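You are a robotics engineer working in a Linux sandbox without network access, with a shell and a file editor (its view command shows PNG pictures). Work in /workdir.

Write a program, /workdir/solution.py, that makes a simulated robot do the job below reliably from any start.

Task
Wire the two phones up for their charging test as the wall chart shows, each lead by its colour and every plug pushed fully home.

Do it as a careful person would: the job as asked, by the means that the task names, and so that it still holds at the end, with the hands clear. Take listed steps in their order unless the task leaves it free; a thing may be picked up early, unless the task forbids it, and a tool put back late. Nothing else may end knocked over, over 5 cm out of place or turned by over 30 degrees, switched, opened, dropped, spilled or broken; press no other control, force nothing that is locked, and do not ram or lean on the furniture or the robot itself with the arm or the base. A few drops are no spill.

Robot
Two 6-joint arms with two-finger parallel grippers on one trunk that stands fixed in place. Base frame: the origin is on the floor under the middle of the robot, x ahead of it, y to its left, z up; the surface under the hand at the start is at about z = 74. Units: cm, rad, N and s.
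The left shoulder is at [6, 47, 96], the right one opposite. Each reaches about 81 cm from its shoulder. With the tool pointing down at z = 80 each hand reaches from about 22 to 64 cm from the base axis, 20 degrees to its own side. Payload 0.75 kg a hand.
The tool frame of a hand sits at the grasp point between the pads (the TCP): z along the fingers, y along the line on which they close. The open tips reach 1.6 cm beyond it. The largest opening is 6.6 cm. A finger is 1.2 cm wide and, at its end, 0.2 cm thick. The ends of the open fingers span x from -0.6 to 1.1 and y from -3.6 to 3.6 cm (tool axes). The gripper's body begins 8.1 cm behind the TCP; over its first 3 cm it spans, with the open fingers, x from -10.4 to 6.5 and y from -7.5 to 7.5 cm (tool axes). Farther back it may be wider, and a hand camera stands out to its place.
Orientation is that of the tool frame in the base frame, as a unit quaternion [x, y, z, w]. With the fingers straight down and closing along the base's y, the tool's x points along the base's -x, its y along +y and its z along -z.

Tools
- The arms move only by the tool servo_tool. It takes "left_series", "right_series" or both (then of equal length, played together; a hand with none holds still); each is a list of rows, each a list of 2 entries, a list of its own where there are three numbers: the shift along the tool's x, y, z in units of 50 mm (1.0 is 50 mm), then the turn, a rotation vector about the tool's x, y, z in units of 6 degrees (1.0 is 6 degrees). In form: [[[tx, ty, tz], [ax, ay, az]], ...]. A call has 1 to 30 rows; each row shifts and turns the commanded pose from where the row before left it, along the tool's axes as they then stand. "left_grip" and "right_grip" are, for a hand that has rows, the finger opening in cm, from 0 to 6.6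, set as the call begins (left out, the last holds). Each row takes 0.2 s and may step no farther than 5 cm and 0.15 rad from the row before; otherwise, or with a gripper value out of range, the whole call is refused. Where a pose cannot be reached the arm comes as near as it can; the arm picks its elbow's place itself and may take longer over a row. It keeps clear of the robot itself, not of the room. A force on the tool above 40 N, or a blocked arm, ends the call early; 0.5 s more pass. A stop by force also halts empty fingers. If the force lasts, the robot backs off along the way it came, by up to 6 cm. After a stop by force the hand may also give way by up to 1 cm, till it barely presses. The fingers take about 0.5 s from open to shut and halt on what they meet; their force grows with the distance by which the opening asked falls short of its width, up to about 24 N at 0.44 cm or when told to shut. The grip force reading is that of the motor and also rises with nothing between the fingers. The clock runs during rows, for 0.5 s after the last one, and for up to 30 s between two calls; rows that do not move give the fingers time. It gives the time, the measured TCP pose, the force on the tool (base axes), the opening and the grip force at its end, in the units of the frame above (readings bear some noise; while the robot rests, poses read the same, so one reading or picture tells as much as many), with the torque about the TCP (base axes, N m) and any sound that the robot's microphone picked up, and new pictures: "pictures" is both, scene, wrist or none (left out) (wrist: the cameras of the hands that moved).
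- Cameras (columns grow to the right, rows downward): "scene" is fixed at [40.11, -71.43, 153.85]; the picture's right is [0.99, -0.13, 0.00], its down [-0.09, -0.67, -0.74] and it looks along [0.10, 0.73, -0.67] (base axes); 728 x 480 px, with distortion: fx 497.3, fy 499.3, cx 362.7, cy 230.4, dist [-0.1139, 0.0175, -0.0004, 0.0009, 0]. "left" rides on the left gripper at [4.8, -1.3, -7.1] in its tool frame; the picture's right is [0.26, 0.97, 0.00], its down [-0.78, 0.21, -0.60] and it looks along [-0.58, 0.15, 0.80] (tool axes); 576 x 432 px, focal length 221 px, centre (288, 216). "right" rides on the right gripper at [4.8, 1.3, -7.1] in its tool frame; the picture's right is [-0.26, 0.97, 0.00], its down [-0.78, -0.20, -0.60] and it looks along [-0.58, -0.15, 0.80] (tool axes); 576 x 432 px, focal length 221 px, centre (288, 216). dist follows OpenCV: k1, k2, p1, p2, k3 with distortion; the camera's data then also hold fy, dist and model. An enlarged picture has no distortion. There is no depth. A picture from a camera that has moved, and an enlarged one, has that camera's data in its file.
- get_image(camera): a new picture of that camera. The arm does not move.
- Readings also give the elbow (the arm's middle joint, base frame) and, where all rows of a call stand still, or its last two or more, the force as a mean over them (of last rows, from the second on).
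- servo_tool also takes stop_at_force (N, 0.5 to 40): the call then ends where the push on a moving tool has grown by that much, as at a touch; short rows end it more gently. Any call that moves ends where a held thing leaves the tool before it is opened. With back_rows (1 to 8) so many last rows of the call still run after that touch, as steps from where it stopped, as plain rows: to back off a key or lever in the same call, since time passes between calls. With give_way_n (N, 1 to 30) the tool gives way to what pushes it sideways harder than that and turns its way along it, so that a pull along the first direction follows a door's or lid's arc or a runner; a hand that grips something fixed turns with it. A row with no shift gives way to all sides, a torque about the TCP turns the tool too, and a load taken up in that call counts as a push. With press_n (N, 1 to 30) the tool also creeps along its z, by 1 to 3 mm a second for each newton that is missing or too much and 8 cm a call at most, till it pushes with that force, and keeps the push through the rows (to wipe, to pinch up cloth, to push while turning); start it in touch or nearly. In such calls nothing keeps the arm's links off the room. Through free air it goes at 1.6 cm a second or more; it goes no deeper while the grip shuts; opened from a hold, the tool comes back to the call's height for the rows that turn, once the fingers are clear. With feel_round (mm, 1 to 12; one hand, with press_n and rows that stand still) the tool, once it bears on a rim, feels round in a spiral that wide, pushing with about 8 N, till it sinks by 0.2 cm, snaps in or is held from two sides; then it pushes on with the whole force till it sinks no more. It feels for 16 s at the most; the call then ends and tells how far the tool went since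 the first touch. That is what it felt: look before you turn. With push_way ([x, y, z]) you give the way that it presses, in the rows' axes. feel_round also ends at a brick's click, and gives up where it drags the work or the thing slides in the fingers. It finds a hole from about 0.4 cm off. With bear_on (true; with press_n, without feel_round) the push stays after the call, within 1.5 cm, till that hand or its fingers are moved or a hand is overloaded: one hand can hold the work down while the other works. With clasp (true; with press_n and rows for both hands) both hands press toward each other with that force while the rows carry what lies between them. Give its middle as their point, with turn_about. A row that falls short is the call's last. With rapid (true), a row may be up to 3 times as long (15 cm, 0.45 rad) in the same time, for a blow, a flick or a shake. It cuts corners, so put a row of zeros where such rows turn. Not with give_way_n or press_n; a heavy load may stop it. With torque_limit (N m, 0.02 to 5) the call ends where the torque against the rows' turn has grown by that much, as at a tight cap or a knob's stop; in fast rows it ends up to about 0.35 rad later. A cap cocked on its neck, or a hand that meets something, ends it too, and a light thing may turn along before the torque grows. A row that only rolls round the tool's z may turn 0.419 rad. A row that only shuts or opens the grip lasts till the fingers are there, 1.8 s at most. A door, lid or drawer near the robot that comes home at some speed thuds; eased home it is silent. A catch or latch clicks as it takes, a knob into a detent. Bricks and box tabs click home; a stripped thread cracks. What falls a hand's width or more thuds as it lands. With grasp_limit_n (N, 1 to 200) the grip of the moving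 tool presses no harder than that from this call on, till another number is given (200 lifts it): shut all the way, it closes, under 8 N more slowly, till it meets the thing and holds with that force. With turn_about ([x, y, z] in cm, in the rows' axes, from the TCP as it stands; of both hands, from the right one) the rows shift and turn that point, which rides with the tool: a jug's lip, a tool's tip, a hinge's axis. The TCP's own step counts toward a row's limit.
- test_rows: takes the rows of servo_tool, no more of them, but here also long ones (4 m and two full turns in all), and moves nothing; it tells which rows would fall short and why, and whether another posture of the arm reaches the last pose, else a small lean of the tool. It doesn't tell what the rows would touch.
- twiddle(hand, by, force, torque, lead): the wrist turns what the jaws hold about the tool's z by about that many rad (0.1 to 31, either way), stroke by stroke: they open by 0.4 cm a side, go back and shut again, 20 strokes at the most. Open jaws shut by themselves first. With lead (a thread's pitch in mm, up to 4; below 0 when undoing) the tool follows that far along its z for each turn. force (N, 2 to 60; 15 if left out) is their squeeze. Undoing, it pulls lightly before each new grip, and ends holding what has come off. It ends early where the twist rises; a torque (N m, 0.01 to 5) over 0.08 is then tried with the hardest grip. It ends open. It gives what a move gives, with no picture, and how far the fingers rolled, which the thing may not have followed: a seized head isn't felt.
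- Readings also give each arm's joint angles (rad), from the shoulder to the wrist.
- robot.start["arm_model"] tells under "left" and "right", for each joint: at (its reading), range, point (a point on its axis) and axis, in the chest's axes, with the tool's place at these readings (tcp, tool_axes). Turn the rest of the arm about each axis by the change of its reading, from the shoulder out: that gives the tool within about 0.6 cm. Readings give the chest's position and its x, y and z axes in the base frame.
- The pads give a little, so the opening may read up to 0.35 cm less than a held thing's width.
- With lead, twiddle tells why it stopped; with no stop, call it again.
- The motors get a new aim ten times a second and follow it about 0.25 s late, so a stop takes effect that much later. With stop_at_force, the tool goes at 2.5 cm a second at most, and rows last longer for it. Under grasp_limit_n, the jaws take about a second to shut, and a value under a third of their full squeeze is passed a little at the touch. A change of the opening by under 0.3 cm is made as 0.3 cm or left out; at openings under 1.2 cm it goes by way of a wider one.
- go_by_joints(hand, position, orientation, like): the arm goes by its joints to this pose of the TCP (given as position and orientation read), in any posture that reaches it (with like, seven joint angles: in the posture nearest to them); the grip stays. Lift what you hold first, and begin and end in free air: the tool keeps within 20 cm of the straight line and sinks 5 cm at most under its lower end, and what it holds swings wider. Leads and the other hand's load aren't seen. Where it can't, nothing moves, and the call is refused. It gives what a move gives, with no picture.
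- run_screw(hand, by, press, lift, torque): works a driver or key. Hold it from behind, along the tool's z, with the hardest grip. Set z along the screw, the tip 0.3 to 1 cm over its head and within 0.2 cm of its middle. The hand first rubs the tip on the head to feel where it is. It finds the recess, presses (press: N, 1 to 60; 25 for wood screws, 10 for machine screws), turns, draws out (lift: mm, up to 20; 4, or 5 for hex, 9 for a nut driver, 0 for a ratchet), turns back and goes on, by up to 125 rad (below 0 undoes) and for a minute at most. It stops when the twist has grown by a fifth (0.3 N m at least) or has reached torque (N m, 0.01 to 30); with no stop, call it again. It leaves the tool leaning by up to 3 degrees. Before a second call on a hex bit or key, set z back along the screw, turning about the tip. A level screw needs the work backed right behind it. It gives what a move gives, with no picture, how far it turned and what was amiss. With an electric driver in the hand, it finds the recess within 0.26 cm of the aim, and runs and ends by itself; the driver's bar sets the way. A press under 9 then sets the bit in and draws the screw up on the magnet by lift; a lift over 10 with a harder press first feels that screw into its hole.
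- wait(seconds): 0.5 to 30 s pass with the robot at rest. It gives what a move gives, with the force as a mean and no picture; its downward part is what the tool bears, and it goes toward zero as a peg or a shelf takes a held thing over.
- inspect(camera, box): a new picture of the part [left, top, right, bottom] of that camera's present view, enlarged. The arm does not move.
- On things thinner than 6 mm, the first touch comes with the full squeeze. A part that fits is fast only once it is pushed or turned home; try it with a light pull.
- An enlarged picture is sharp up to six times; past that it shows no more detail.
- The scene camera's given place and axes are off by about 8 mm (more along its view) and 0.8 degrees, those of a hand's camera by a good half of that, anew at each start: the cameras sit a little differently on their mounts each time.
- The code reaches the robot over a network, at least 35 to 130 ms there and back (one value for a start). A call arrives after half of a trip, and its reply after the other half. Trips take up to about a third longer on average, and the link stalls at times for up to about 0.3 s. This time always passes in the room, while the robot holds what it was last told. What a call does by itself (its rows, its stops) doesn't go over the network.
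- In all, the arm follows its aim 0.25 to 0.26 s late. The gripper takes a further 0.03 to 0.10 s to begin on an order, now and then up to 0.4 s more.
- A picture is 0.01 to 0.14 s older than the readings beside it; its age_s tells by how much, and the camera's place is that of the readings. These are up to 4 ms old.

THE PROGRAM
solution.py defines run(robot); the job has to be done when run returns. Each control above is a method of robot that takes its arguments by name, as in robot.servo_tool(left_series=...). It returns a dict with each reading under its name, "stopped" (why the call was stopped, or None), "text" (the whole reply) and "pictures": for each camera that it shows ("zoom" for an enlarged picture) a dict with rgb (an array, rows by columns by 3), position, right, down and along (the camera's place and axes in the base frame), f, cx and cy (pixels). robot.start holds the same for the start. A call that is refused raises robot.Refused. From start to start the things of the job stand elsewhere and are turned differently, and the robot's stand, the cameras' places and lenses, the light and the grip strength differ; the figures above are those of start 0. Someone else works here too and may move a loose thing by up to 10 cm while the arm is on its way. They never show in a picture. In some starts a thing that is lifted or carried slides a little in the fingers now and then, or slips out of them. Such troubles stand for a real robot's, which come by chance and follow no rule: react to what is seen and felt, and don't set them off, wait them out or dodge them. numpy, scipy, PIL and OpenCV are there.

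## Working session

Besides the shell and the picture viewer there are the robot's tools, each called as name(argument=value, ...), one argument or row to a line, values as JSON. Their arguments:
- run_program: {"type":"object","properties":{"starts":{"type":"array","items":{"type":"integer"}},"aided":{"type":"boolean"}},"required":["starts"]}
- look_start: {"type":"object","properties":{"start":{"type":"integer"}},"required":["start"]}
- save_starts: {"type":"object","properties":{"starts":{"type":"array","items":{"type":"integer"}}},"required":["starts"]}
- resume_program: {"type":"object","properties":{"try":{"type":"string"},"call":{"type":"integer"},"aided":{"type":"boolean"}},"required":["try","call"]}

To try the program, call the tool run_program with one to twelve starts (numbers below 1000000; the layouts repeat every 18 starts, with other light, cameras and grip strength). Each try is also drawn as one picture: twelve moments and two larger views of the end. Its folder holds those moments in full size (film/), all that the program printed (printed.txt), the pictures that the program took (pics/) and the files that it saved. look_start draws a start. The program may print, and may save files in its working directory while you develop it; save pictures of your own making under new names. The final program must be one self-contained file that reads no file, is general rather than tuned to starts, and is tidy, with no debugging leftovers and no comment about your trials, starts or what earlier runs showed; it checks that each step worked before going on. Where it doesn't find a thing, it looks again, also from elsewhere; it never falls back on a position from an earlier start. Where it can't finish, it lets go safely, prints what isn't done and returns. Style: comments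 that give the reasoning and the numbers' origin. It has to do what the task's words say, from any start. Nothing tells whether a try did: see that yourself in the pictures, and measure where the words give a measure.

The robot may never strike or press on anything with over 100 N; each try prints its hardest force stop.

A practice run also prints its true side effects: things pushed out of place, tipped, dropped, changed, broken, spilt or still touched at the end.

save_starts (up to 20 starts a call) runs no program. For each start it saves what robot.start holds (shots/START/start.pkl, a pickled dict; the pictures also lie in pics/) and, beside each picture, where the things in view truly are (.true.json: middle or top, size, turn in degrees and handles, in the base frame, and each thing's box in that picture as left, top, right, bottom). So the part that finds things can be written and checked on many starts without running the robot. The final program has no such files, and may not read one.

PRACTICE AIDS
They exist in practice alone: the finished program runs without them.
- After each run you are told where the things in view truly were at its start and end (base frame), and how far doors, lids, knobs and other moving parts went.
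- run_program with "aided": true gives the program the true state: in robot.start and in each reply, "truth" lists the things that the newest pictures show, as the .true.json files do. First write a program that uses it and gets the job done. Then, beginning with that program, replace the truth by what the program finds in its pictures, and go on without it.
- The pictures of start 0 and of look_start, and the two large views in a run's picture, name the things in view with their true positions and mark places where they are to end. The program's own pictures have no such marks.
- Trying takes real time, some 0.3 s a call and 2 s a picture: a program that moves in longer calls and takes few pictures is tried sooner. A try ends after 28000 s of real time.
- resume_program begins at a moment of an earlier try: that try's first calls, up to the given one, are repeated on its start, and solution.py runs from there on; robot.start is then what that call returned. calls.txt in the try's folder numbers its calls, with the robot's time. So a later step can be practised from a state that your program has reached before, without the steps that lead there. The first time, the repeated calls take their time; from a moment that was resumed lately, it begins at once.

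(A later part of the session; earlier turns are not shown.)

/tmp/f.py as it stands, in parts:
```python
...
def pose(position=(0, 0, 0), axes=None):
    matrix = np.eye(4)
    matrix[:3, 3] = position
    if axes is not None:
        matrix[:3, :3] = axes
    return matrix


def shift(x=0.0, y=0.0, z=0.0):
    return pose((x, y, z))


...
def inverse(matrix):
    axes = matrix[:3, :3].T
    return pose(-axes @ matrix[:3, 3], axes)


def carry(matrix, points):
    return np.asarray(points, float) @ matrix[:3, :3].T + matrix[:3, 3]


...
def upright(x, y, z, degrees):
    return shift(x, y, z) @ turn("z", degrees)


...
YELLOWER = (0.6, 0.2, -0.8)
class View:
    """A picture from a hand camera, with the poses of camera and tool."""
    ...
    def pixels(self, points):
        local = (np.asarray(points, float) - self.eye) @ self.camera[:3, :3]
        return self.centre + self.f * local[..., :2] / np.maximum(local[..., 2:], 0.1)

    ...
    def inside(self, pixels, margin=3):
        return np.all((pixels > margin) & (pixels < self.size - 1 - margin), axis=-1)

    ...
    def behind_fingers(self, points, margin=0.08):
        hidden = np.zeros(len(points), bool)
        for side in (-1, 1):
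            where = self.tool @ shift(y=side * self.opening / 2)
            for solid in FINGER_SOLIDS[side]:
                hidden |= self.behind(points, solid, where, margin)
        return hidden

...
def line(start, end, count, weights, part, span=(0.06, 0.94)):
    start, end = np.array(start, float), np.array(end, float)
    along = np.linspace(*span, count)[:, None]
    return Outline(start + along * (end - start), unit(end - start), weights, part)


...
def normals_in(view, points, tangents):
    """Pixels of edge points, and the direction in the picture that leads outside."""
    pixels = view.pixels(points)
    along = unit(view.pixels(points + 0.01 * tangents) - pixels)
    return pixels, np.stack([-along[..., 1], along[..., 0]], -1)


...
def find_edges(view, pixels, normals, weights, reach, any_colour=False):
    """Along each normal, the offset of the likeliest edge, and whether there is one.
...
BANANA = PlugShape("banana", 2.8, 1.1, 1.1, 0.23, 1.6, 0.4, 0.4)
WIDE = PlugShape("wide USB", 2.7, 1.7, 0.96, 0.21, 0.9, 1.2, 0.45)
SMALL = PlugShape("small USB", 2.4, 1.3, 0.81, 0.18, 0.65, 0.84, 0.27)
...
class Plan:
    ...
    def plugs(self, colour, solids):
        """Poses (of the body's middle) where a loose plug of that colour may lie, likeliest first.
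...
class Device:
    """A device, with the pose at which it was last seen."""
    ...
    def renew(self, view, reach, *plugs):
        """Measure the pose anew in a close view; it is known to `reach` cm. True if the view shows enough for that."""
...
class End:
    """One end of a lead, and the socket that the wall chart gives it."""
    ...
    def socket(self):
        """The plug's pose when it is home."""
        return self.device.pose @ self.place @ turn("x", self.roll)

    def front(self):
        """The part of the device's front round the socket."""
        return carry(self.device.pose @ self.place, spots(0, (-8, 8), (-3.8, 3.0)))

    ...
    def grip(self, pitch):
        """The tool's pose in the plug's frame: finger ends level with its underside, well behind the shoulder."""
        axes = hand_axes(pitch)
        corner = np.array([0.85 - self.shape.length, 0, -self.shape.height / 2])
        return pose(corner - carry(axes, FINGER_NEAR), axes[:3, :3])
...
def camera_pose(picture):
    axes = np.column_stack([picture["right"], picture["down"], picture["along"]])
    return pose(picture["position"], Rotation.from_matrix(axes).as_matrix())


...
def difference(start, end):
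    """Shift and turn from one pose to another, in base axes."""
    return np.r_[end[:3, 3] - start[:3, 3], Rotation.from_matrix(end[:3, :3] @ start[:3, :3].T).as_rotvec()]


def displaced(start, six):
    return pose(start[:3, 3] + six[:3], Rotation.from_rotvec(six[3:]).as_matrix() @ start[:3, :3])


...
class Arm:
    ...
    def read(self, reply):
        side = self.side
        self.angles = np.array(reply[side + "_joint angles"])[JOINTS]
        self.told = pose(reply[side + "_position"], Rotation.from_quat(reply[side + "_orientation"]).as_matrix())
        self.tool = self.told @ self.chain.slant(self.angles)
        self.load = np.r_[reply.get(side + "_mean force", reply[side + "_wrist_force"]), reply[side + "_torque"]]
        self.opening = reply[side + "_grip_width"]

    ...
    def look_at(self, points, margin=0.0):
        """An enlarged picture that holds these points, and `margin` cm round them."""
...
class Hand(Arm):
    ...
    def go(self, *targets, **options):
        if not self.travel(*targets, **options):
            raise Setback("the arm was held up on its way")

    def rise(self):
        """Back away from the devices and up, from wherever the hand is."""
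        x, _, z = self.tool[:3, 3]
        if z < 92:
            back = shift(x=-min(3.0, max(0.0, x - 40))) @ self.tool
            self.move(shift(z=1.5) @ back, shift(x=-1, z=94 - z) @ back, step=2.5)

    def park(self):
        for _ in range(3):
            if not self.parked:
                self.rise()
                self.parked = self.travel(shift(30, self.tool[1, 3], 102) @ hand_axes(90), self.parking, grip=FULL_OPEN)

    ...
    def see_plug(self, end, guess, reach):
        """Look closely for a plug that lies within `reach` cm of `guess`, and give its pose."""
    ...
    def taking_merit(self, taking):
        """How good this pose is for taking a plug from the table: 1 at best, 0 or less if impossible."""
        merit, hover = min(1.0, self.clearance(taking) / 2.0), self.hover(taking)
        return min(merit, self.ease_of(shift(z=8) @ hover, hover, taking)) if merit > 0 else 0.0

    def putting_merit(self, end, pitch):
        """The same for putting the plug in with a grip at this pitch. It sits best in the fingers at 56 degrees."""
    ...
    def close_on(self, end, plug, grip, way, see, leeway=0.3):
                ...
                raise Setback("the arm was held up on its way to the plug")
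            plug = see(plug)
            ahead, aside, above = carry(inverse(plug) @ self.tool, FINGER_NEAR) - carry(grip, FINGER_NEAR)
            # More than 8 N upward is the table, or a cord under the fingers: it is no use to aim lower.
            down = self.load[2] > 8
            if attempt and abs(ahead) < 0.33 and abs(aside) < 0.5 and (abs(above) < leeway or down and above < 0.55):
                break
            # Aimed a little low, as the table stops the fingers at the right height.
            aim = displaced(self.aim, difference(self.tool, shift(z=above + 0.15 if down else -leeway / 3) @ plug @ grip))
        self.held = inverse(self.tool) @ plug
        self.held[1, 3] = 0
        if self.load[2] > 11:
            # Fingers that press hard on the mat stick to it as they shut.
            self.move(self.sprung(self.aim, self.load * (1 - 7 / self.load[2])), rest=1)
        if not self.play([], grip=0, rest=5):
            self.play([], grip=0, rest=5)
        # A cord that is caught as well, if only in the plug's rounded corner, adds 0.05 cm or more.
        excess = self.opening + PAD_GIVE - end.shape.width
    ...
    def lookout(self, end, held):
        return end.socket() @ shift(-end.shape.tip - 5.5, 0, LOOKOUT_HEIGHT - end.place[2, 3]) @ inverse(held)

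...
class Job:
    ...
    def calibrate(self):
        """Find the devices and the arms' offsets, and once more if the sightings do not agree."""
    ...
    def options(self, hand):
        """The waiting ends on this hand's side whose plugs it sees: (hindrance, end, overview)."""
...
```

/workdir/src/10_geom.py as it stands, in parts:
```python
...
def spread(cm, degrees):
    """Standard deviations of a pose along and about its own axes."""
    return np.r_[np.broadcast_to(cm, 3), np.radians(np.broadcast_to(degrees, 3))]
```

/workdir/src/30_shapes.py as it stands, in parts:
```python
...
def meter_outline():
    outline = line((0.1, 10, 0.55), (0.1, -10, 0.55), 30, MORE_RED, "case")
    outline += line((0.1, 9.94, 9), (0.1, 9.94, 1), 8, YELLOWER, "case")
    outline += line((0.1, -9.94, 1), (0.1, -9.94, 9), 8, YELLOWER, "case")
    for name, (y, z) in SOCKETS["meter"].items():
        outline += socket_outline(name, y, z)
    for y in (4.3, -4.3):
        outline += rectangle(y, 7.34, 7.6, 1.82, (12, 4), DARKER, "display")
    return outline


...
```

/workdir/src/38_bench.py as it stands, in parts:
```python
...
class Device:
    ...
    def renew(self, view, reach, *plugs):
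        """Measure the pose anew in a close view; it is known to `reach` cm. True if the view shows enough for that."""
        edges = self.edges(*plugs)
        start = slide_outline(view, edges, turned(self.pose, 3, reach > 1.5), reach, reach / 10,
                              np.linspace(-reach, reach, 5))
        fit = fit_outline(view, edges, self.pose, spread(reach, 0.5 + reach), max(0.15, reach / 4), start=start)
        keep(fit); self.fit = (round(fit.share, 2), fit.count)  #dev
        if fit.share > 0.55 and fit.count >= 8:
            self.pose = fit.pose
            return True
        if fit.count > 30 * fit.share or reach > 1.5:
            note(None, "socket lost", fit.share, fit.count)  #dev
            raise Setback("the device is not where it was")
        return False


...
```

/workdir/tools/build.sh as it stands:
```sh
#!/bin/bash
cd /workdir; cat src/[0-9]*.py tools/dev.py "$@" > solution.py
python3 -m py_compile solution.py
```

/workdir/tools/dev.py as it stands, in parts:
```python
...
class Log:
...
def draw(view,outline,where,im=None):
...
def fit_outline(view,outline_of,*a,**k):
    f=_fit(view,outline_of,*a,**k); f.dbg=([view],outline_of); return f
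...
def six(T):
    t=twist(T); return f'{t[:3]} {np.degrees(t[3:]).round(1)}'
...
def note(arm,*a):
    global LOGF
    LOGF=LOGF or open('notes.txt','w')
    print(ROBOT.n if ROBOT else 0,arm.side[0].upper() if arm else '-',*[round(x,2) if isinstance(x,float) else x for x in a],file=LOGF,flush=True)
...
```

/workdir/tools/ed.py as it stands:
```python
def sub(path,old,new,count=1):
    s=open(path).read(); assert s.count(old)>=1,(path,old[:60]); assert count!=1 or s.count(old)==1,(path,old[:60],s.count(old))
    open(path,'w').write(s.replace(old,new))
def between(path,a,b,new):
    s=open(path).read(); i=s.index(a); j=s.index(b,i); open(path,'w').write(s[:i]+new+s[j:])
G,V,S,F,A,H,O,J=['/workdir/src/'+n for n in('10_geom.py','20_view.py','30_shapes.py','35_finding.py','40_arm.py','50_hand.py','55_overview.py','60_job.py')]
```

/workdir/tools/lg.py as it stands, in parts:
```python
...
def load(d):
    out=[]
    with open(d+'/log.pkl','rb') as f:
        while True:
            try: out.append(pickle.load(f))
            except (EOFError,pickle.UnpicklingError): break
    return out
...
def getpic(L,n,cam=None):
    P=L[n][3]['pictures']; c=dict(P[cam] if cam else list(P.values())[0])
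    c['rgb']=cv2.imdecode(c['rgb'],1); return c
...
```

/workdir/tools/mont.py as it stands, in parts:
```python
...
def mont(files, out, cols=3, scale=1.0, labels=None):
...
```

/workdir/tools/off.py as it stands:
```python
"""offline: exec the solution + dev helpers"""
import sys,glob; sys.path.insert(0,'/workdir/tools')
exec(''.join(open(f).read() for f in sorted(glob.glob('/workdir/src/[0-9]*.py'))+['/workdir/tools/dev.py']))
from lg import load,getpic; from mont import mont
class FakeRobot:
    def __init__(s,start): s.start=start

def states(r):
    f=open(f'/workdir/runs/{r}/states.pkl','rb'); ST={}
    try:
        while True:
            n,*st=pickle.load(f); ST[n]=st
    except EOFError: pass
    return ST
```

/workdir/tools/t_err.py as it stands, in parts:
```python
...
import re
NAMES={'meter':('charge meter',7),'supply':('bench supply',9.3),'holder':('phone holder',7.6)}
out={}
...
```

```bash
cd /workdir && sed -n 1286p /tmp/f.py; python3 - <<'EOF'
exec(open('/workdir/tools/ed.py').read())
sub(H,'''            aim = displaced(self.aim, difference(self.tool, shift(z=above + 0.15 if down else -leeway / 3) @ plug @ grip))
''','''            goal = shift(z=above + 0.15 if down else -leeway / 3) @ plug @ grip
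            aim = displaced(self.aim, difference(self.tool, goal))
''')
EOF
cat > tools/exp13.py <<'EOF'

NAMES={'meter':('charge meter',7),'supply':('bench supply',9.3),'holder':('phone holder',7.6)}
def true_device(robot,d):
    for t in robot.truth:
        if t['name']==NAMES[d.name][0]: TRUE[d.name]=upright(*t['centre'][:2],74,t['yaw']+90)@shift(-NAMES[d.name][1])
    return TRUE.get(d.name)
TRUE={}
def true_plug(robot,end,P):
    c=carry(P,(-end.shape.length/2,0,0))
    ts=[np.array(t['centre']) for t in robot.truth if end.colour in t['name'] and 'plug' in t['name']]
    return min(((c-t) for t in ts),key=np.linalg.norm) if ts else None
def run(robot):
    robot=Log(robot); job=Job(robot)
    for d in job.devices: true_device(robot,d)
    job.calibrate()
    for d in job.devices:
        T=true_device(robot,d)
        if T is not None: note(None,'DEVERR',d.name,six(inverse(T)@d.pose))
    for hand in job.hands[::-1]:
        opts=job.options(hand); ov=opts[0][2]
        for _,end,_ in opts: note(hand,'TOPERR',end.colour,end.device.name,true_plug(robot,end,ov.plugs[end]))
        for _,end,_ in opts:
            pitch=max(range(40,77,6),key=lambda p:hand.putting_merit(end,p))
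            if hand.taking_merit(ov.plugs[end]@end.grip(pitch))>0.1:
                hover=hand.hover(ov.plugs[end]@end.grip(pitch)); hand.rise(); hand.go(shift(z=8)@hover,hover,rest=2,grip=3.5)
                try: note(hand,'HOVERR',end.colour,end.device.name,true_plug(robot,end,hand.see_plug(end,ov.plugs[end],2.2)))
                except Setback as e: note(hand,'HOVERR',e)
            if hand.putting_merit(end,pitch)>0:
                hand.rise(); look=hand.lookout(end,inverse(end.grip(pitch))); hand.go(shift(z=3)@look,look,rest=2,grip=1.2)
                old=end.device.pose
                try:
                    end.device.renew(hand.look_at(end.front(),1.5),2.0); T=true_device(robot,end.device)
                    note(hand,'LOOKERR',end.device.name,end.label,pitch,six(inverse(T@end.place)@end.socket()),end.device.fit)
                except Setback as e: note(hand,'LOOKERR',e)
                end.device.pose=old
    for hand in job.hands: hand.park()
EOF
bash tools/build.sh tools/exp13.py && python3 - <<'EOF'
import pickle,json,glob
print([ (t['name'],t['centre']) for t in json.load(open(glob.glob('/workdir/shots/4/pics/*scene.true.json')[0]))][:20] if isinstance(json.load(open(glob.glob('/workdir/shots/4/pics/*scene.true.json')[0])),list) else list(json.load(open(glob.glob('/workdir/shots/4/pics/*scene.true.json')[0])).items())[:2])
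EOF
```

```text
            aim = displaced(self.aim, difference(self.tool, shift(z=above + 0.15 if down else -leeway / 3) @ plug @ grip))
[('time_s', 0.0), ('things', [{'name': 'red lead', 'centre': [32.7, 2.5, 74.3], 'corners': [[25.9, 4.7, 74.2], [26.2, -0.9, 74.2], [42.3, -0.8, 74.5], [41.6, 7.2, 74.5]], 'top_z': 74.6, 'box': [262, 272, 339, 320]}, {'name': 'red banana plug', 'centre': [44.2, 7.4, 74.5], 'size': [1.1, 1.1, 5.3], 'yaw': -86.0, 'tilt': 90, 'foot_top_z': [74.0, 75.1], 'box': [326, 265, 347, 274]}, {'name': 'red banana plug', 'centre': [44.8, -0.6, 74.5], 'size': [1.1, 1.1, 5.3], 'yaw': -86.0, 'tilt': 90, 'foot_top_z': [74.0, 75.1], 'box': [339, 289, 360, 299]}, {'name': 'black lead', 'centre': [27.1, 24.6, 74.3], 'corners': [[20.0, 24.1, 74.2], [34.3, 17.5, 74.5], [37.2, 24.9, 74.5], [22.9, 29.8, 74.2]], 'top_z': 74.6, 'box': [237, 223, 290, 250]}, {'name': 'black banana plug', 'centre': [39.6, 24.0, 74.5], 'size': [1.1, 1.1, 5.3], 'yaw': -112.0, 'tilt': 90, 'foot_top_z': [74.0, 75.1], 'box': [290, 223, 310, 229]}, {'name': 'black banana plug', 'centre': [36.6, 16.5, 74.5], 'size': [1.1, 1.1, 5.3], 'yaw': -112.0, 'tilt': 90, 'foot_top_z': [74.0, 75.1], 'box': [285, 246, 307, 253]}, {'name': 'blue lead', 'centre': [30.3, -2.7, 74.3], 'corners': [[23.7, -0.8, 74.6], [24.4, -6.8, 74.2], [40.4, -4.9, 74.4], [38.8, 2.9, 74.5]], 'top_z': 74.6, 'box': [258, 289, 337, 343]}, {'name': 'blue wide usb plug', 'centre': [40.9, 3.3, 74.5], 'size': [1.7, 1.0, 4.5], 'yaw': -80.0, 'tilt': 90, 'foot_top_z': [74.0, 75.0], 'box': [319, 280, 338, 291]}, {'name': 'blue small usb plug', 'centre': [42.3, -4.6, 74.4], 'size': [1.3, 0.8, 4.0], 'yaw': -80.0, 'tilt': 90, 'foot_top_z': [74.0, 74.8], 'box': [336, 305, 353, 315]}, {'name': 'white lead', 'centre': [28.9, -18.2, 74.2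], 'corners': [[22.2, -15.3, 74.2], [22.0, -20.9, 74.2], [38.4, -22.3, 74.4], [38.2, -14.3, 74.5]], 'top_z': 74.5, 'box': [265, 349, 352, 403]}, {'name': 'white wide usb plug', 'centre': [40.3, -14.3, 74.5], 'size': [1.7, 1.0, 4.5], 'yaw': -91.0, 'tilt': 90, 'foot_top_z': [74.0, 75.0], 'box': [340, 343, 360, 353]}, {'name': 'white small usb plug', 'centre': [40.3, -22.3, 74.4], 'size': [1.3, 0.8, 4.0], 'yaw': -91.0, 'tilt': 90, 'foot_top_z': [74.0, 74.8], 'box': [352, 375, 371, 384]}, {'name': 'bench supply', 'centre': [60.8, 31.3, 81.5], 'size': [12.6, 20.9, 15.0], 'yaw': -83.0, 'tilt': 0, 'foot_top_z': [74.0, 89.0], 'box': [325, 123, 416, 214]}, {'name': 'charge meter', 'centre': [59.8, 11.3, 78.8], 'size': [20.0, 14.0, 9.6], 'yaw': -86.0, 'tilt': 0, 'foot_top_z': [74.0, 83.6], 'box': [350, 183, 437, 279]}])]
```

```bash
cd /workdir && sed -i 's/c=carry(P,(-end.shape.length\/2,0,0))/c=carry(P,((end.shape.tip-end.shape.length-0.9)\/2,0,0))/' tools/exp13.py && bash tools/build.sh tools/exp13.py
```

```text
(no output)
```

run_program(
  starts=[4,19,13,2],
  aided=true,
)

```text
start 4: the program ran to its end; ended at 137 s after 107 calls; force stops 0; side effects: none; picture: runs/029_start4/film.png
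truly, at the start (base frame, cm): red lead middle [32.7, 2.5, 74.3]; red banana plug middle [44.2, 7.4, 74.5], turned -86.0 degrees; red banana plug middle [44.8, -0.6, 74.5], turned -86.0 degrees; black lead middle [27.1, 24.6, 74.3]; black banana plug middle [39.6, 24.0, 74.5], turned -112.0 degrees; black banana plug middle [36.6, 16.5, 74.5], turned -112.0 degrees; blue lead middle [30.3, -2.7, 74.3]; blue wide usb plug middle [40.9, 3.3, 74.5], turned -80.0 degrees; blue small usb plug middle [42.3, -4.6, 74.4], turned -80.0 degrees; white lead middle [28.9, -18.2, 74.2]; white wide usb plug middle [40.3, -14.3, 74.5], turned -91.0 degrees; white small usb plug middle [40.3, -22.3, 74.4], turned -91.0 degrees; bench supply middle [60.8, 31.3, 81.5], turned -83.0 degrees; charge meter middle [59.8, 11.3, 78.8], turned -86.0 degrees
truly, at the end (base frame, cm): red lead middle [32.7, 2.5, 74.3]; red banana plug middle [44.2, 7.4, 74.5], turned -86.0 degrees; red banana plug middle [44.8, -0.6, 74.5], turned -86.0 degrees; black lead middle [27.1, 24.6, 74.3]; black banana plug middle [39.6, 24.0, 74.5], turned -112.0 degrees; black banana plug middle [36.6, 16.5, 74.5], turned -112.0 degrees; blue lead middle [30.3, -2.7, 74.3]; blue wide usb plug middle [40.9, 3.3, 74.5], turned -80.0 degrees; blue small usb plug middle [42.3, -4.6, 74.4], turned -80.0 degrees; white lead middle [28.9, -18.2, 74.2]; white wide usb plug middle [40.3, -14.3, 74.5], turned -91.0 degrees; white small usb plug middle [40.3, -22.3, 74.4], turned -91.0 degrees; bench supply middle [60.8, 31.3, 81.5], turned -83.0 degrees

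start 19: the program ran to its end; ended at 143 s after 112 calls; force stops 0; side effects: none; picture: runs/029_start19/film.png
truly, at the start (base frame, cm): red lead middle [31.0, 0.8, 74.3]; red banana plug middle [41.2, 8.0, 74.5], turned -73.0 degrees; red banana plug middle [43.5, 0.4, 74.5], turned -73.0 degrees; black lead middle [25.8, 20.2, 74.3]; black banana plug middle [35.0, 28.6, 74.5], turned -66.0 degrees; black banana plug middle [38.2, 21.2, 74.5], turned -66.0 degrees; blue lead middle [25.7, -2.7, 74.3]; blue wide usb plug middle [37.0, 1.7, 74.5], turned -88.0 degrees; blue small usb plug middle [37.2, -6.3, 74.4], turned -88.0 degrees; white lead middle [32.2, -18.4, 74.2]; white wide usb plug middle [42.9, -12.8, 74.5], turned -82.0 degrees; white small usb plug middle [44.1, -20.7, 74.4], turned -82.0 degrees; charge meter middle [59.7, 4.8, 78.8], turned -94.0 degrees; bench supply middle [62.1, 24.9, 81.5], turned -83.0 degrees; phone holder middle [62.2, -19.0, 76.3], turned -85.0 degrees
truly, at the end (base frame, cm): red lead middle [31.0, 0.8, 74.3]; red banana plug middle [41.2, 8.0, 74.5], turned -73.0 degrees; red banana plug middle [43.5, 0.4, 74.5], turned -73.0 degrees; black lead middle [25.8, 20.2, 74.3]; black banana plug middle [35.0, 28.6, 74.5], turned -66.0 degrees; black banana plug middle [38.2, 21.2, 74.5], turned -66.0 degrees; blue lead middle [25.7, -2.7, 74.3]; blue wide usb plug middle [37.0, 1.7, 74.5], turned -88.0 degrees; blue small usb plug middle [37.2, -6.3, 74.4], turned -88.0 degrees; white lead middle [32.2, -18.4, 74.2]; white wide usb plug middle [42.9, -12.8, 74.5], turned -82.0 degrees; white small usb plug middle [44.1, -20.7, 74.4], turned -82.0 degrees; bench supply middle [62.1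, 24.9, 81.5], turned -83.0 degrees

start 13: the program ran to its end; ended at 145 s after 107 calls; force stops 0; side effects: none; picture: runs/029_start13/film.png
truly, at the start (base frame, cm): red lead middle [31.0, -2.3, 74.3]; red banana plug middle [42.2, 3.4, 74.5], turned -82.0 degrees; red banana plug middle [43.2, -4.4, 74.5], turned -80.0 degrees; black lead middle [31.0, 24.7, 74.3]; black banana plug middle [42.8, 28.7, 74.5], turned -90.0 degrees; black banana plug middle [42.8, 20.7, 74.5], turned -90.0 degrees; blue lead middle [27.5, -11.9, 74.3]; blue wide usb plug middle [38.3, -3.9, 74.5], turned -62.0 degrees; blue small usb plug middle [38.0, -12.1, 74.4], turned -68.0 degrees; white lead middle [30.3, -25.1, 74.2]; white wide usb plug middle [42.4, -25.8, 74.5], turned -113.0 degrees; white small usb plug middle [39.3, -33.2, 74.4], turned -113.0 degrees; charge meter middle [58.0, 0.5, 78.8], turned -90.0 degrees; bench supply middle [65.9, 19.6, 81.5], turned -86.0 degrees
truly, at the end (base frame, cm): red lead middle [31.0, -2.3, 74.3]; red banana plug middle [42.2, 3.4, 74.5], turned -82.0 degrees; red banana plug middle [43.2, -4.4, 74.5], turned -80.0 degrees; black lead middle [31.0, 24.7, 74.3]; black banana plug middle [42.8, 28.7, 74.5], turned -90.0 degrees; black banana plug middle [42.8, 20.7, 74.5], turned -90.0 degrees; blue lead middle [27.5, -11.9, 74.3]; blue wide usb plug middle [38.3, -3.9, 74.5], turned -62.0 degrees; blue small usb plug middle [38.0, -12.1, 74.4], turned -68.0 degrees; white lead middle [30.3, -25.1, 74.2]; white wide usb plug middle [42.4, -25.8, 74.5], turned -113.0 degrees; white small usb plug middle [39.3, -33.2, 74.4], turned -113.0 degrees; phone holder middle [56.7, -23.3, 76.3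], turned -91.0 degrees

start 2: the program ran to its end; ended at 150 s after 109 calls; force stops 0; side effects: none; picture: runs/029_start2/film.png
truly, at the start (base frame, cm): red lead middle [29.6, 0.0, 74.3]; red banana plug middle [41.8, -2.6, 74.5], turned -121.0 degrees; red banana plug middle [37.7, -9.5, 74.5], turned -121.0 degrees; black lead middle [34.0, 10.6, 74.3]; black banana plug middle [46.4, 11.9, 74.5], turned -103.0 degrees; black banana plug middle [44.7, 4.1, 74.5], turned -103.0 degrees; blue lead middle [27.1, -17.4, 74.2]; blue wide usb plug middle [39.0, -15.1, 74.5], turned -99.0 degrees; blue small usb plug middle [37.8, -23.0, 74.4], turned -99.0 degrees; white lead middle [30.0, -33.2, 74.2]; white wide usb plug middle [41.6, -29.6, 74.5], turned -92.0 degrees; white small usb plug middle [41.3, -37.6, 74.4], turned -92.0 degrees; charge meter middle [58.0, -9.5, 78.8], turned -90.0 degrees; bench supply middle [63.8, 11.0, 81.5], turned -77.0 degrees; phone holder middle [61.3, -33.0, 76.3], turned -98.0 degrees
truly, at the end (base frame, cm): red lead middle [29.6, 0.0, 74.3]; red banana plug middle [41.8, -2.6, 74.5], turned -121.0 degrees; red banana plug middle [37.7, -9.5, 74.5], turned -121.0 degrees; black lead middle [34.0, 10.6, 74.3]; black banana plug middle [46.4, 11.9, 74.5], turned -103.0 degrees; black banana plug middle [44.7, 4.1, 74.5], turned -103.0 degrees; blue lead middle [27.1, -17.4, 74.2]; blue wide usb plug middle [39.0, -15.1, 74.5], turned -99.0 degrees; blue small usb plug middle [37.8, -23.0, 74.4], turned -99.0 degrees; white lead middle [30.0, -33.2, 74.2]; white wide usb plug middle [41.6, -29.6, 74.5], turned -92.0 degrees; white small usb plug middle [41.3, -37.6, 74.4], turned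 -92.0 degrees; phone holder middle [61.3, -33.0, 76.3], turned -98.0 degrees
```

```bash
cd /workdir && for s in 4 19 13 2; do echo == $s; grep -E "CALIB|ERR|SETB|\[[0-9]+\] " runs/029_start$s/notes.txt | sed 's/  */ /g' | cut -c1-260; done
```

```text
== 4
45 - CALIBRATED [0.35 0.36 0.85 0.71 0.46 0.74 0.32 0.79 0.52 0.65 0.52 0.44] [-2.63 -1.18 1.16 5.88 0.56 0.34] [ 0.62 -0.29 0.48 -0.59 -1.15 3.43] [50.87 30.56 74. ] [0. 0. 7.2] [52.87 11.26 74. ] [0. 0. 4.4] [ 56.95 -13.46 74. ] [0. 0. 5.4]
45 - DEVERR supply [-0.65 0.48 0. ] [0. 0. 0.2]
45 - DEVERR meter [0.08 0.44 0. ] [0. 0. 0.4]
45 - DEVERR holder [-0.04 0.41 0. ] [0. 0. 0.4]
55 R TOPERR blue meter [-0.16 -0.02 -0.02]
55 R TOPERR blue holder [0.04 0.15 0. ]
55 R TOPERR white meter [ 0.09 -0.02 -0.02]
55 R TOPERR white holder [0.14 0.01 0. ]
57 R HOVERR blue meter [-0.08 0.28 0.15]
60 R LOOKERR meter OUT B 40 [0.04 0.48 0.06] [-0.2 0.6 0.7] (0.96, 149)
63 R HOVERR blue holder [-0.03 0.22 0. ]
66 R LOOKERR holder blue phone 58 [-0.09 0.38 0.12] [-0.3 0.4 0.5] (0.91, 106)
69 R HOVERR white meter [-0.11 0.22 0.1 ]
72 R HOVERR white holder [-0.13 0.17 0.15]
75 R LOOKERR holder white phone 58 [-0.17 0.43 0.26] [-0.1 0.2 0.6] (0.96, 102)
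85 L TOPERR red meter [0.24 0.12 0.05]
85 L TOPERR red supply [0.1 0.19 0.05]
85 L TOPERR black supply [-0.14 0.25 0.05]
85 L TOPERR black meter [-0.06 0.16 0.05]
87 L HOVERR red meter [0.09 0.22 0.42]
90 L LOOKERR meter PLUS 58 [0. 0.47 0.13] [0. 0.1 0.4] (0.98, 209)
93 L HOVERR red supply [-0.1 0.3 0.33]
96 L LOOKERR supply PLUS 52 [-0.76 0.57 0.18] [-0.2 -1. -0. ] (0.95, 147)
99 L LOOKERR supply MINUS 46 [-0.82 0.59 0.07] [-0.2 -0.5 0.1] (0.98, 161)
102 L HOVERR black meter [ 0.19 0.3 -0.29]
105 L LOOKERR meter MINUS 58 [-0.09 0.45 0.12] [0.1 0.2 0.4] (0.94, 149)
== 19
46 - CALIBRATED [0.37 0.3 1.01 0.57 0.54 0.38 0.35 0.39 0.31 0.27 0.65 0.51] [ 0.17 -0.56 0.85 -0.98 -0.8 -0.98] [-0.03 -0.57 0.68 0.68 -1.24 1.8 ] [52.59 24.06 74. ] [0. 0. 6.9] [52.98 5.41 74. ] [ 0. 0. -3.6] [ 54.68 -19.57 74. ] [0. 0. 5.7]
46 - DEVERR supply [-0.25 0.32 0. ] [ 0. 0. -0.1]
46 - DEVERR meter [0.25 0.14 0. ] [0. 0. 0.4]
46 - DEVERR holder [0.06 0.09 0. ] [0. 0. 0.7]
55 R TOPERR blue meter [ 0.07 -0.03 -0.02]
55 R TOPERR blue holder [0.13 0.06 0. ]
55 R TOPERR white meter [ 0.11 -0.04 -0.02]
55 R TOPERR white holder [ 0.05 -0.04 0. ]
57 R HOVERR blue meter [0.26 0.11 0.11]
60 R LOOKERR meter OUT B 52 [0.28 0.19 0.13] [0.1 0.4 0.7] (0.96, 151)
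63 R HOVERR blue holder [0.26 0.08 0.08]
66 R LOOKERR holder blue phone 64 [0.06 0.12 0.17] [0. 0.3 0.8] (0.95, 109)
69 R HOVERR white meter [0.03 0.18 0.21]
72 R HOVERR white holder [-0.01 0.11 0.2 ]
75 R LOOKERR holder white phone 58 [-0.05 0.15 0.27] [0.3 0.2 0.9] (0.98, 113)
87 L TOPERR red meter [0.27 0.09 0.05]
87 L TOPERR red supply [0.28 0.17 0.05]
87 L TOPERR black supply [0.24 0.25 0.05]
87 L TOPERR black meter [0.19 0.52 0.05]
89 L HOVERR red meter [0.26 0.21 0.32]
92 L LOOKERR meter PLUS 58 [0.18 0.19 0.08] [-0. 0. 0.4] (0.98, 191)
95 L HOVERR red supply [0.2 0.32 0.27]
98 L LOOKERR supply PLUS 52 [-0.3 0.33 0.15] [-0.2 -1. -0.4] (0.97, 153)
101 L HOVERR black supply [ 0.16 0.41 -0. ]
104 L LOOKERR supply MINUS 52 [-0.28 0.35 0.07] [-0.1 -1. -0.2] (1.0, 154)
107 L HOVERR black meter [ 0.44 0.6 -0.27]
110 L LOOKERR meter MINUS 58 [0.14 0.13 0.06] [-0. 0. 0.4] (0.96, 149)
== 13
44 - CALIBRATED [0.17 0.21 0.59 0.46 0.52 0.45 0.33 0.33 0.37 0.26 0.55 0.53] [-0.07 -0.63 0.86 -0.9 -0.35 -2.53] [-0.45 -0.62 0.41 2.82 -1.47 2.91] [56.39 19.37 74. ] [0. 0. 4.4] [51.37 0.94 74. ] [0. 0. 0.1] [ 49.23 -22.8 74. ] [ 0. 0. -0.8]
44 - DEVERR supply [-0.21 0.43 0. ] [0. 0. 0.4]
44 - DEVERR meter [0.37 0.44 0. ] [0. 0. 0.1]
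44 - DEVERR holder [0.12 0.37 0. ] [0. 0. 0.2]
52 R TOPERR blue meter [ 0.25 0.32 -0.02]
52 R TOPERR blue holder [0.34 0.29 0. ]
52 R TOPERR white meter [ 0.36 0.26 -0.02]
52 R TOPERR white holder [0.39 0.17 0. ]
54 R HOVERR blue meter [0.3 0.33 0.02]
57 R LOOKERR meter OUT B 58 [0.42 0.45 0.04] [0.1 0.2 0.1] (0.97, 148)
60 R HOVERR blue holder [ 0.38 0.35 -0.04]
63 R LOOKERR holder blue phone 46 [0.17 0.42 0.14] [0.1 0.2 0.2] (1.0, 143)
66 R HOVERR white meter [0.35 0.33 0.23]
69 R LOOKERR meter OUT A 52 [0.42 0.45 0.07] [0. 0.3 0.1] (1.0, 232)
72 R HOVERR white holder [0.34 0.33 0.22]
75 R LOOKERR holder white phone 58 [0.17 0.39 0.16] [0.1 0.1 0.2] (0.95, 107)
85 L TOPERR red meter [0.23 0.16 0.05]
85 L TOPERR red supply [0.22 0.34 0.05]
85 L TOPERR black supply [0.15 0.53 0.05]
85 L TOPERR black meter [0.17 0.45 0.05]
87 L LOOKERR meter PLUS 58 [0.28 0.54 0.1 ] [0.1 0. 0.2] (0.98, 237)
90 L HOVERR red supply [0.2 0.58 0.23]
93 L LOOKERR supply PLUS 52 [-0.22 0.48 0.2 ] [-0.1 -1.1 0.3] (0.96, 152)
96 L HOVERR black supply [-0.04 0.62 -0.02]
99 L LOOKERR supply MINUS 52 [-0.29 0.47 0.15] [-0. -0.7 0.4] (1.0, 164)
102 L HOVERR black meter [ 0.31 0.66 -0.18]
105 L LOOKERR meter MINUS 58 [0.22 0.49 0.07] [0.1 0. 0.2] (0.96, 176)
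== 2
43 - CALIBRATED [0.41 0.66 0.6 0.64 0.35 0.33 0.74 0.5 0.6 0.9 ] [ 1.07 -0.73 0.58 -0.36 -1.61 -3.42] [-1.14 -1.01 0.93 1.98 1.75 -0.34] [54.34 8.31 74. ] [ 0. 0. 12.2] [ 50.79 -10.2 74. ] [ 0. 0. -1.1] [ 52.85 -32.53 74. ] [ 0. 0. -9.4]
43 - DEVERR supply [-0.52 -0.49 0. ] [ 0. 0. -0.8]
43 - DEVERR meter [-0.21 -0.7 0. ] [ 0. 0. -1.1]
43 - DEVERR holder [-0.83 -0.71 0. ] [ 0. 0. -1.4]
52 R TOPERR blue meter [-0.48 -0.32 -0.02]
52 R TOPERR blue holder [-0.6 -0.38 0. ]
52 R TOPERR white meter [-0.76 -0.44 -0.02]
52 R TOPERR white holder [-0.88 -0.49 0. ]
54 R HOVERR blue meter [-0.28 -0.71 0.03]
57 R LOOKERR meter OUT B 58 [-0.36 -0.67 0.06] [ 0. 0.1 -1.1] (0.97, 140)
60 R HOVERR blue holder [-0.25 -0.85 -0.02]
63 R LOOKERR holder blue phone 46 [-1.07 -0.66 0.15] [ 0.2 0.3 -1.2] (1.0, 136)
66 R HOVERR white meter [-0.87 -0.61 0.17]
69 R LOOKERR meter OUT A 58 [-0.21 -0.74 0.09] [-0.1 0.1 -1.2] (0.99, 184)
72 R HOVERR white holder [-1.03 -0.42 0.14]
75 R LOOKERR holder white phone 58 [-0.74 -0.72 0.32] [ 0.1 0. -1.2] (0.94, 100)
87 L TOPERR red meter [-0.34 -0.62 0.05]
87 L TOPERR red supply [-0.24 -0.7 0.05]
87 L TOPERR black supply [ 0.17 -0.7 0.05]
87 L TOPERR black meter [-0. -0.86 0.05]
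89 L HOVERR red meter [-0.32 -0.15 0.01]
92 L HOVERR red supply [-0.28 -0.31 0.15]
95 L LOOKERR supply PLUS 52 [-0.59 -0.52 0.21] [-0.2 -0.8 -1.1] (0.95, 149)
98 L HOVERR black supply [ 0.1 -0.31 -0.08]
101 L LOOKERR supply MINUS 52 [-0.53 -0.44 0.16] [-0.1 -0.4 -0.8] (0.93, 152)
104 L HOVERR black meter [ 0.03 -0.28 -0.12]
107 L LOOKERR meter MINUS 46 [-0.15 -0.57 0.04] [ 0.1 0.4 -1.1] (0.95, 185)
```

```bash
cd /workdir && cat > tools/t_close.py <<'EOF'
exec(open('/workdir/tools/off.py').read())
import re
r,k,name,label,lo,hi=sys.argv[1],int(sys.argv[2]),sys.argv[3],sys.argv[4],int(sys.argv[5]),int(sys.argv[6])
shape={'M':BANANA,'P':BANANA,'O':WIDE}.get(label[0],SMALL)
L=load('runs/'+r); ST=states(r)
calls=[int(l.split()[0]) for l in open(f'runs/{r}/notes.txt') if re.match(r'\d+ [LR] (tip|socket lost)',l) and lo<=int(l.split()[0])<=hi]
def note(*a): pass
ims=[]
def keep(f): 
    v=f.dbg[0][0]; ims.append(draw(v,f.dbg[1](v,f.pose),f.pose))
d=Device(name); e=End('red',shape,d,label); d.pose=ST[calls[0]-1][0][k]['devices'][name]
for i,n in enumerate(calls):
    h=ST[n-1][0][k]; pic=getpic(L,n); v=View(pic,camera_pose(pic)@inverse(h['told_mount']),h['mount'],h['opening'])
    old=d.pose
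    try: d.renew(v,2.0 if i==0 else 0.8 if i==1 else 0.5,(shape,v.tool@h['held']))
    except Setback as s: print(s)
    tip=inverse(e.socket())@v.tool@h['held']@shift(shape.tip)
    print(n,'tip',six(tip),'change',six(inverse(old@e.place)@e.socket()),d.fit, round(v.f/np.linalg.norm(e.socket()[:3,3]-v.eye)))
mont(ims[:int(sys.argv[7])],'view/a.png',3,0.8,[str(c) for c in calls])
EOF
python3 tools/t_close.py 028_start19 0 meter MINUS 150 172 6; grep -E "PLAN" runs/028_start19/notes.txt | head -12 | cut -c1-120
```

```text
152 tip [-5.82  0.34  6.69] [-0.2  0.3 -0.2] change [0.3  0.07 0.5 ] [-0.1 -0.3  0.4] (0.97, 152) 30
160 tip [-2.68  0.08  0.01] [-0.1 -0.3  0.9] change [-0.08 -0.01  0.09] [-0.   0.6  0. ] (0.94, 51) 33
162 tip [ 0.05  0.62 -0.78] [ 0.  -0.4  0. ] change [ 0.07 -0.07  0.01] [-0.   0.3 -0. ] (0.94, 48) 37
164 tip [ 0.11  0.63 -0.89] [ 0.3 -0.  -0.6] change [-0.02 -0.01 -0.03] [-0.  0. -0.] (0.96, 45) 38
166 tip [ 0.32  0.86 -1.19] [ 0.6  0.1 -0.1] change [-0.1  -0.02  0.05] [-0.  -0.4 -0. ] (0.92, 34) 38
168 tip [ 0.44  1.2  -0.81] [-0.8 -0.5 -0.3] change [0.46 0.1  0.04] [ 0.7  0.2 -0.2] (0.88, 30) 38
170 tip [ 0.8   1.57 -0.98] [-0.8 -0.5  0.4] change [0.61 0.12 0.05] [ 0.9 -0.1 -0.8] (0.94, 33) 37
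172 tip [2.16 3.24 0.98] [ 0.9 -1.9  4.4] change [ 0.3  -0.14 -0.11] [-1.2 -0.4 -2.5] (1.0, 119) 35
42 L PLAN red banana plug into supply PLUS 0.95 left 52 0 0.95
93 L PLAN black banana plug into supply MINUS 0.95 left 52 0 0.95
136 L PLAN black banana plug into meter MINUS 0.82 left 46 0 0.83
205 L PLAN black banana plug into meter MINUS 0.78 left 46 0 0.83
291 L PLAN red banana plug into meter PLUS 0.84 left 64 0 0.88
425 R PLAN blue wide USB plug into meter OUT B 0.59 left 58 0 0.78
482 L PLAN red banana plug into meter PLUS 0.88 left 58 0 0.88
612 R PLAN white wide USB plug into meter OUT A 0.0 None 0 0 0.97
635 R PLAN white wide USB plug into meter OUT A 0.96 left 52 0 0.97
741 R PLAN white small USB plug into holder white phone 0.98 right 58 0 0.97
780 R PLAN blue small USB plug into holder blue phone 0.87 right 64 0 0.87
819 L PLAN red banana plug into meter PLUS 0.88 left 58 0 0.88
```

View /workdir/view/a.png

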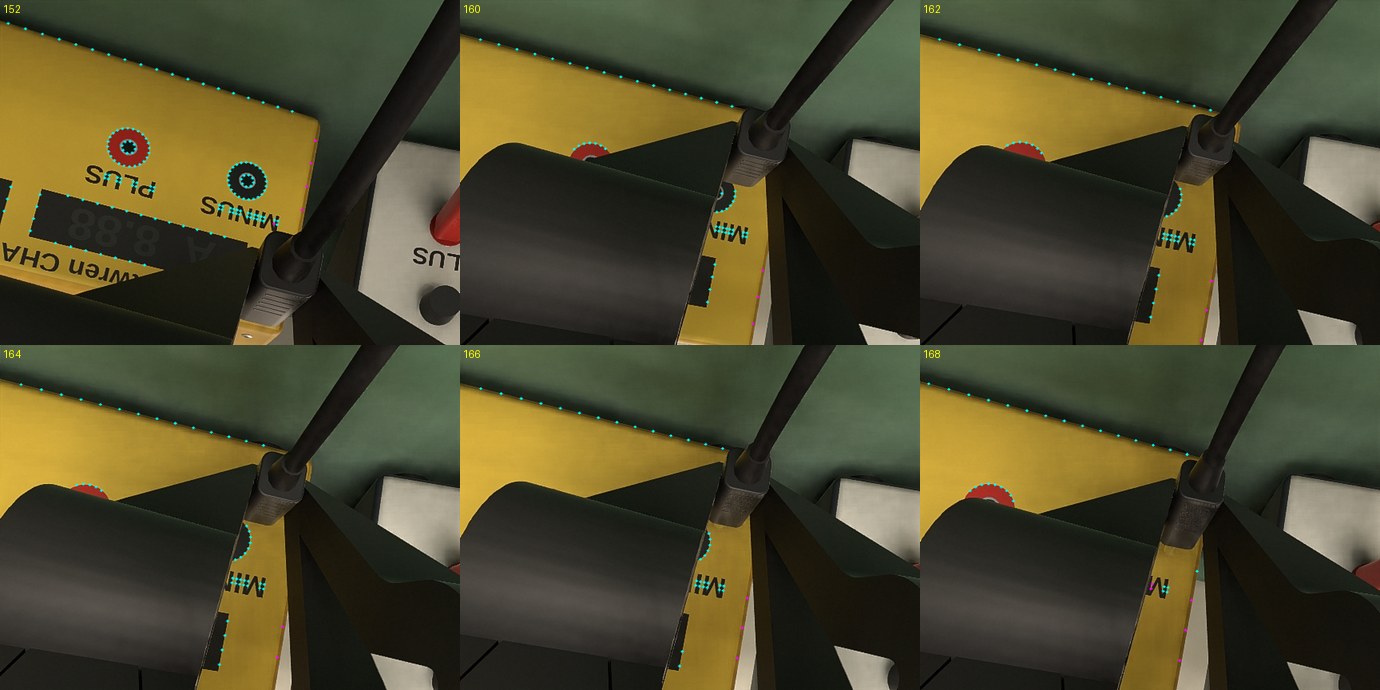

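```bash
cd /workdir && cat > /tmp/t.py <<'EOF'
exec(open('/workdir/tools/off.py').read())
import re
rows=[]
for r in ('029_start4','029_start19','029_start13','029_start2'):
    L=load('runs/'+r); ST=states(r)
    for l in open(f'runs/{r}/notes.txt'):
        w=l.split()
        if 'LOOKERR meter' not in l: continue
        n=int(w[0]); k=int(w[1]=='R'); h=ST[n-1][0][k]; pic=getpic(L,n)
        v=View(pic,h['tool'],h['mount'],h['opening']); d=Device('meter'); d.pose=ST[n-1][2][1][0]
        def keep(f): pass
        d.renew(v,1.0)
        for sgn in (1,-1):
            o=line((0.1,9.94,9),(0.1,9.94,1),16,YELLOWER,'c') if sgn>0 else line((0.1,-9.94,1),(0.1,-9.94,9),16,YELLOWER,'c')
            p=carry(d.pose,o.points); px,nr=normals_in(v,p,o.tangents@d.pose[:3,:3].T); ok=v.inside(px)&~v.behind_fingers(p)
            if ok.sum()<5: continue
            off,f=find_edges(v,px[ok],nr[ok],o.weights[ok],8)
            sc=np.sum((v.pixels(p[ok]+d.pose[:3,1]*sgn*0.1)-px[ok])*nr[ok],1)*10
            eye=carry(inverse(d.pose),v.eye)
            print(r,n,sgn,'eye',eye.round(1),'off',np.round((off/sc)[f][::2],2))
EOF
python3 /tmp/t.py
```

```text
029_start4 60 -1 eye [-17.6  -6.4  13.2] off [0.09 0.09 0.08 0.1  0.09 0.08 0.08 0.08]
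029_start4 90 1 eye [-16.5   1.   16.1] off [0.08 0.08 0.07 0.07 0.06]
029_start4 105 1 eye [-16.7   5.8  15.8] off [0.13 0.13 0.12 0.13 0.12 0.11 0.11 0.11]
029_start19 60 -1 eye [-16.7  -5.8  14.9] off [0.08 0.08 0.08 0.09 0.09 0.09]
029_start19 92 1 eye [-17.5   1.3  17.1] off [0.07 0.07 0.07 0.06 0.05]
029_start19 110 1 eye [-17.9   5.9  16.9] off [0.11 0.1  0.1  0.09]
029_start13 57 -1 eye [-16.4  -5.7  16. ] off [0.07 0.07 0.06 0.08 0.08]
029_start13 69 -1 eye [-16.9  -1.3  14.8] off [0.02 0.02 0.03 0.04 0.04 0.04 0.04]
029_start13 87 1 eye [-16.7   1.7  15.7] off [0.06 0.05 0.05 0.06 0.05 0.05 0.04]
029_start13 105 1 eye [-16.9   6.4  15.4] off [0.11 0.11 0.1  0.1  0.1  0.1 ]
029_start2 57 -1 eye [-16.3  -6.5  16.4] off [0.09 0.09 0.09 0.09]
029_start2 69 -1 eye [-16.3  -1.8  16.2] off [0.02 0.02 0.03 0.04 0.04 0.05]
029_start2 107 1 eye [-17.2   6.5  13.4] off [0.13 0.13 0.13 0.13 0.13 0.12 0.11 0.11]
```

```bash
cd /workdir && python3 - <<'EOF'
exec(open('/workdir/tools/ed.py').read())
sub(S,'line((0.1, 9.94, 9), (0.1, 9.94, 1), 8','line((0.28, 10.1, 9), (0.28, 10.1, 1), 8')
sub(S,'line((0.1, -9.94, 1), (0.1, -9.94, 9), 8','line((0.28, -10.07, 1), (0.28, -10.07, 9), 8')
EOF
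python3 tools/t_close.py 028_start19 0 meter MINUS 150 172 6;  python3 tools/t_close.py 028_start19 0 meter PLUS 305 347 6 | head -24; grep -nE "PLAN" runs/028_start4/notes.txt | tail -5 | cut -c1-120
```

```text
152 tip [-5.83  0.33  6.7 ] [-0.1  0.3 -0.1] change [0.3  0.07 0.5 ] [-0.2 -0.3  0.3] (0.99, 155) 30
160 tip [-2.78  0.05 -0.  ] [-0.  -1.   1.1] change [ 0.01 -0.    0.08] [-0.1  1.3 -0.2] (0.96, 52) 33
162 tip [-0.01  0.61 -0.77] [ 0.1 -1.1  0.3] change [ 0.05 -0.07  0.02] [-0.   0.3 -0. ] (0.98, 50) 36
164 tip [ 0.02  0.62 -0.87] [ 0.4 -0.8 -0.3] change [ 0.   -0.01 -0.04] [-0.   0.2 -0. ] (0.98, 47) 38
166 tip [ 0.1   0.83 -1.13] [ 0.6 -1.2  0.3] change [0.04 0.   0.01] [-0.   0.1 -0.1] (0.97, 38) 37
168 tip [ 0.27  1.23 -0.75] [-0.4 -1.5  0.5] change [0.39 0.04 0.06] [ 0.4 -0.1 -0.6] (0.94, 32) 37
170 tip [ 0.63  1.62 -0.91] [-0.4 -1.4  1.3] change [0.59 0.12 0.07] [ 0.9 -0.2 -0.9] (0.83, 30) 36
172 tip [2.14 3.25 0.99] [ 0.9 -2.   4.6] change [ 0.16 -0.11 -0.06] [-0.9 -1.2 -1.9] (1.0, 119) 34
311 tip [-2.89  0.71 -0.29] [-0.4 -0.4 -0. ] change [ 0.08 -0.59  0.08] [ 0.2 -0.1  0.1] (1.0, 23) 32
313 tip [-1.03  0.96  0.08] [ 0.   0.2 -0.1] change [-0.01 -0.1  -0.01] [0. 0. 0.] (1.0, 30) 32
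315 tip [-0.46  1.32  0.13] [-0.2 -0.1 -0.6] change [0.02 0.   0.  ] [0.  0.  0.1] (1.0, 37) 32
317 tip [ 0.02  0.99 -0.48] [ 0.2  1.  -0.2] change [-0.03 -0.02 -0.  ] [-0.   0.1 -0. ] (1.0, 37) 32
322 tip [-2.93  0.49  1.24] [-0.6 -0.9 -0.1] change [ 0.02  0.09 -0.02] [-0.  -0.  -0.1] (1.0, 37) 33
324 tip [-0.84  1.44  0.05] [-0.2  0.1 -0.1] change [ 0.02 -0.08  0.04] [ 0.  -0.   0.1] (1.0, 30) 32
326 tip [-0.54  1.54  0.15] [ 0.1 -0.3 -0. ] change [-0.03 -0.01 -0.01] [ 0. -0.  0.] (1.0, 35) 32
328 tip [ 0.04  1.28 -0.34] [ 0.4  0.6 -0. ] change [-0.   -0.04  0.  ] [-0.  0. -0.] (1.0, 38) 32
333 tip [-2.94  0.61  1.11] [-0.1 -0.5  0.4] change [ 0.01  0.12 -0.03] [-0.1  0.  -0.1] (1.0, 34) 33
335 tip [-0.94  1.13  0.24] [-0.3 -0.2 -0.2] change [-0.   -0.09  0.02] [ 0.  -0.   0.1] (1.0, 28) 32
337 tip [-0.45  1.64  0.36] [ 0.1  0.1 -0. ] change [-0.    0.    0.02] [ 0.  -0.2  0. ] (1.0, 37) 32
339 tip [-0.42  1.41  0.18] [ 0.  -0.1  0.4] change [-0.01 -0.01 -0.02] [0.  0.1 0.1] (1.0, 40) 32
341 tip [-0.46  1.24  0.24] [ 0.1 -0.1 -0.1] change [-0.02  0.02  0.  ] [0. 0. 0.] (1.0, 34) 32
343 tip [ 0.05  1.02 -0.08] [ 0.6  1.  -0. ] change [ 0.02 -0.03 -0.01] [-0.  0. -0.] (1.0, 41) 32
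345 tip [ 0.06  1.07 -0.05] [0.7 1.1 0.6] change [-0.01 -0.    0.03] [-0. -0. -0.] (1.0, 38) 32
347 tip [ 0.08  1.05 -0.06] [0.3 1.2 1. ] change [-0.02 -0.02 -0.04] [0. 0. 0.] (1.0, 41) 31
1012:1250 L PLAN red banana plug into meter PLUS 0.87 left 58 0 0.87
1032:1278 L PLAN red banana plug into meter PLUS 0.87 left 58 0 0.87
1097:1379 L PLAN red banana plug into meter PLUS 0.87 left 58 0 0.87
1128:1431 L PLAN red banana plug into meter PLUS 0.73 left 70 15 0.87
1176:1520 R PLAN blue small USB plug into holder blue phone 0.9 right 58 0 0.97
```

```bash
cd /workdir && python3 - <<'EOF'
exec(open('/workdir/tools/ed.py').read())
B='/workdir/src/38_bench.py'
sub(B,'''        fit = fit_outline(view, edges, self.pose, spread(reach, 0.5 + reach), max(0.15, reach / 4), start=start)
''','''        trust = spread(reach, (0.3 + reach / 3, 0.3 + reach / 3, 0.5 + 1.5 * reach))
        fit = fit_outline(view, edges, self.pose, trust, max(0.15, reach / 4), start=start)
''')
sub('/workdir/tools/ed.py',"G,V,S,F,A,H,O,J=['/workdir/src/'+n for n in('10_geom.py',","B,G,V,S,F,A,H,O,J=['/workdir/src/'+n for n in('38_bench.py','10_geom.py',")
EOF
bash tools/build.sh; cp -r src old/src_030
```

```text
(no output)
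```

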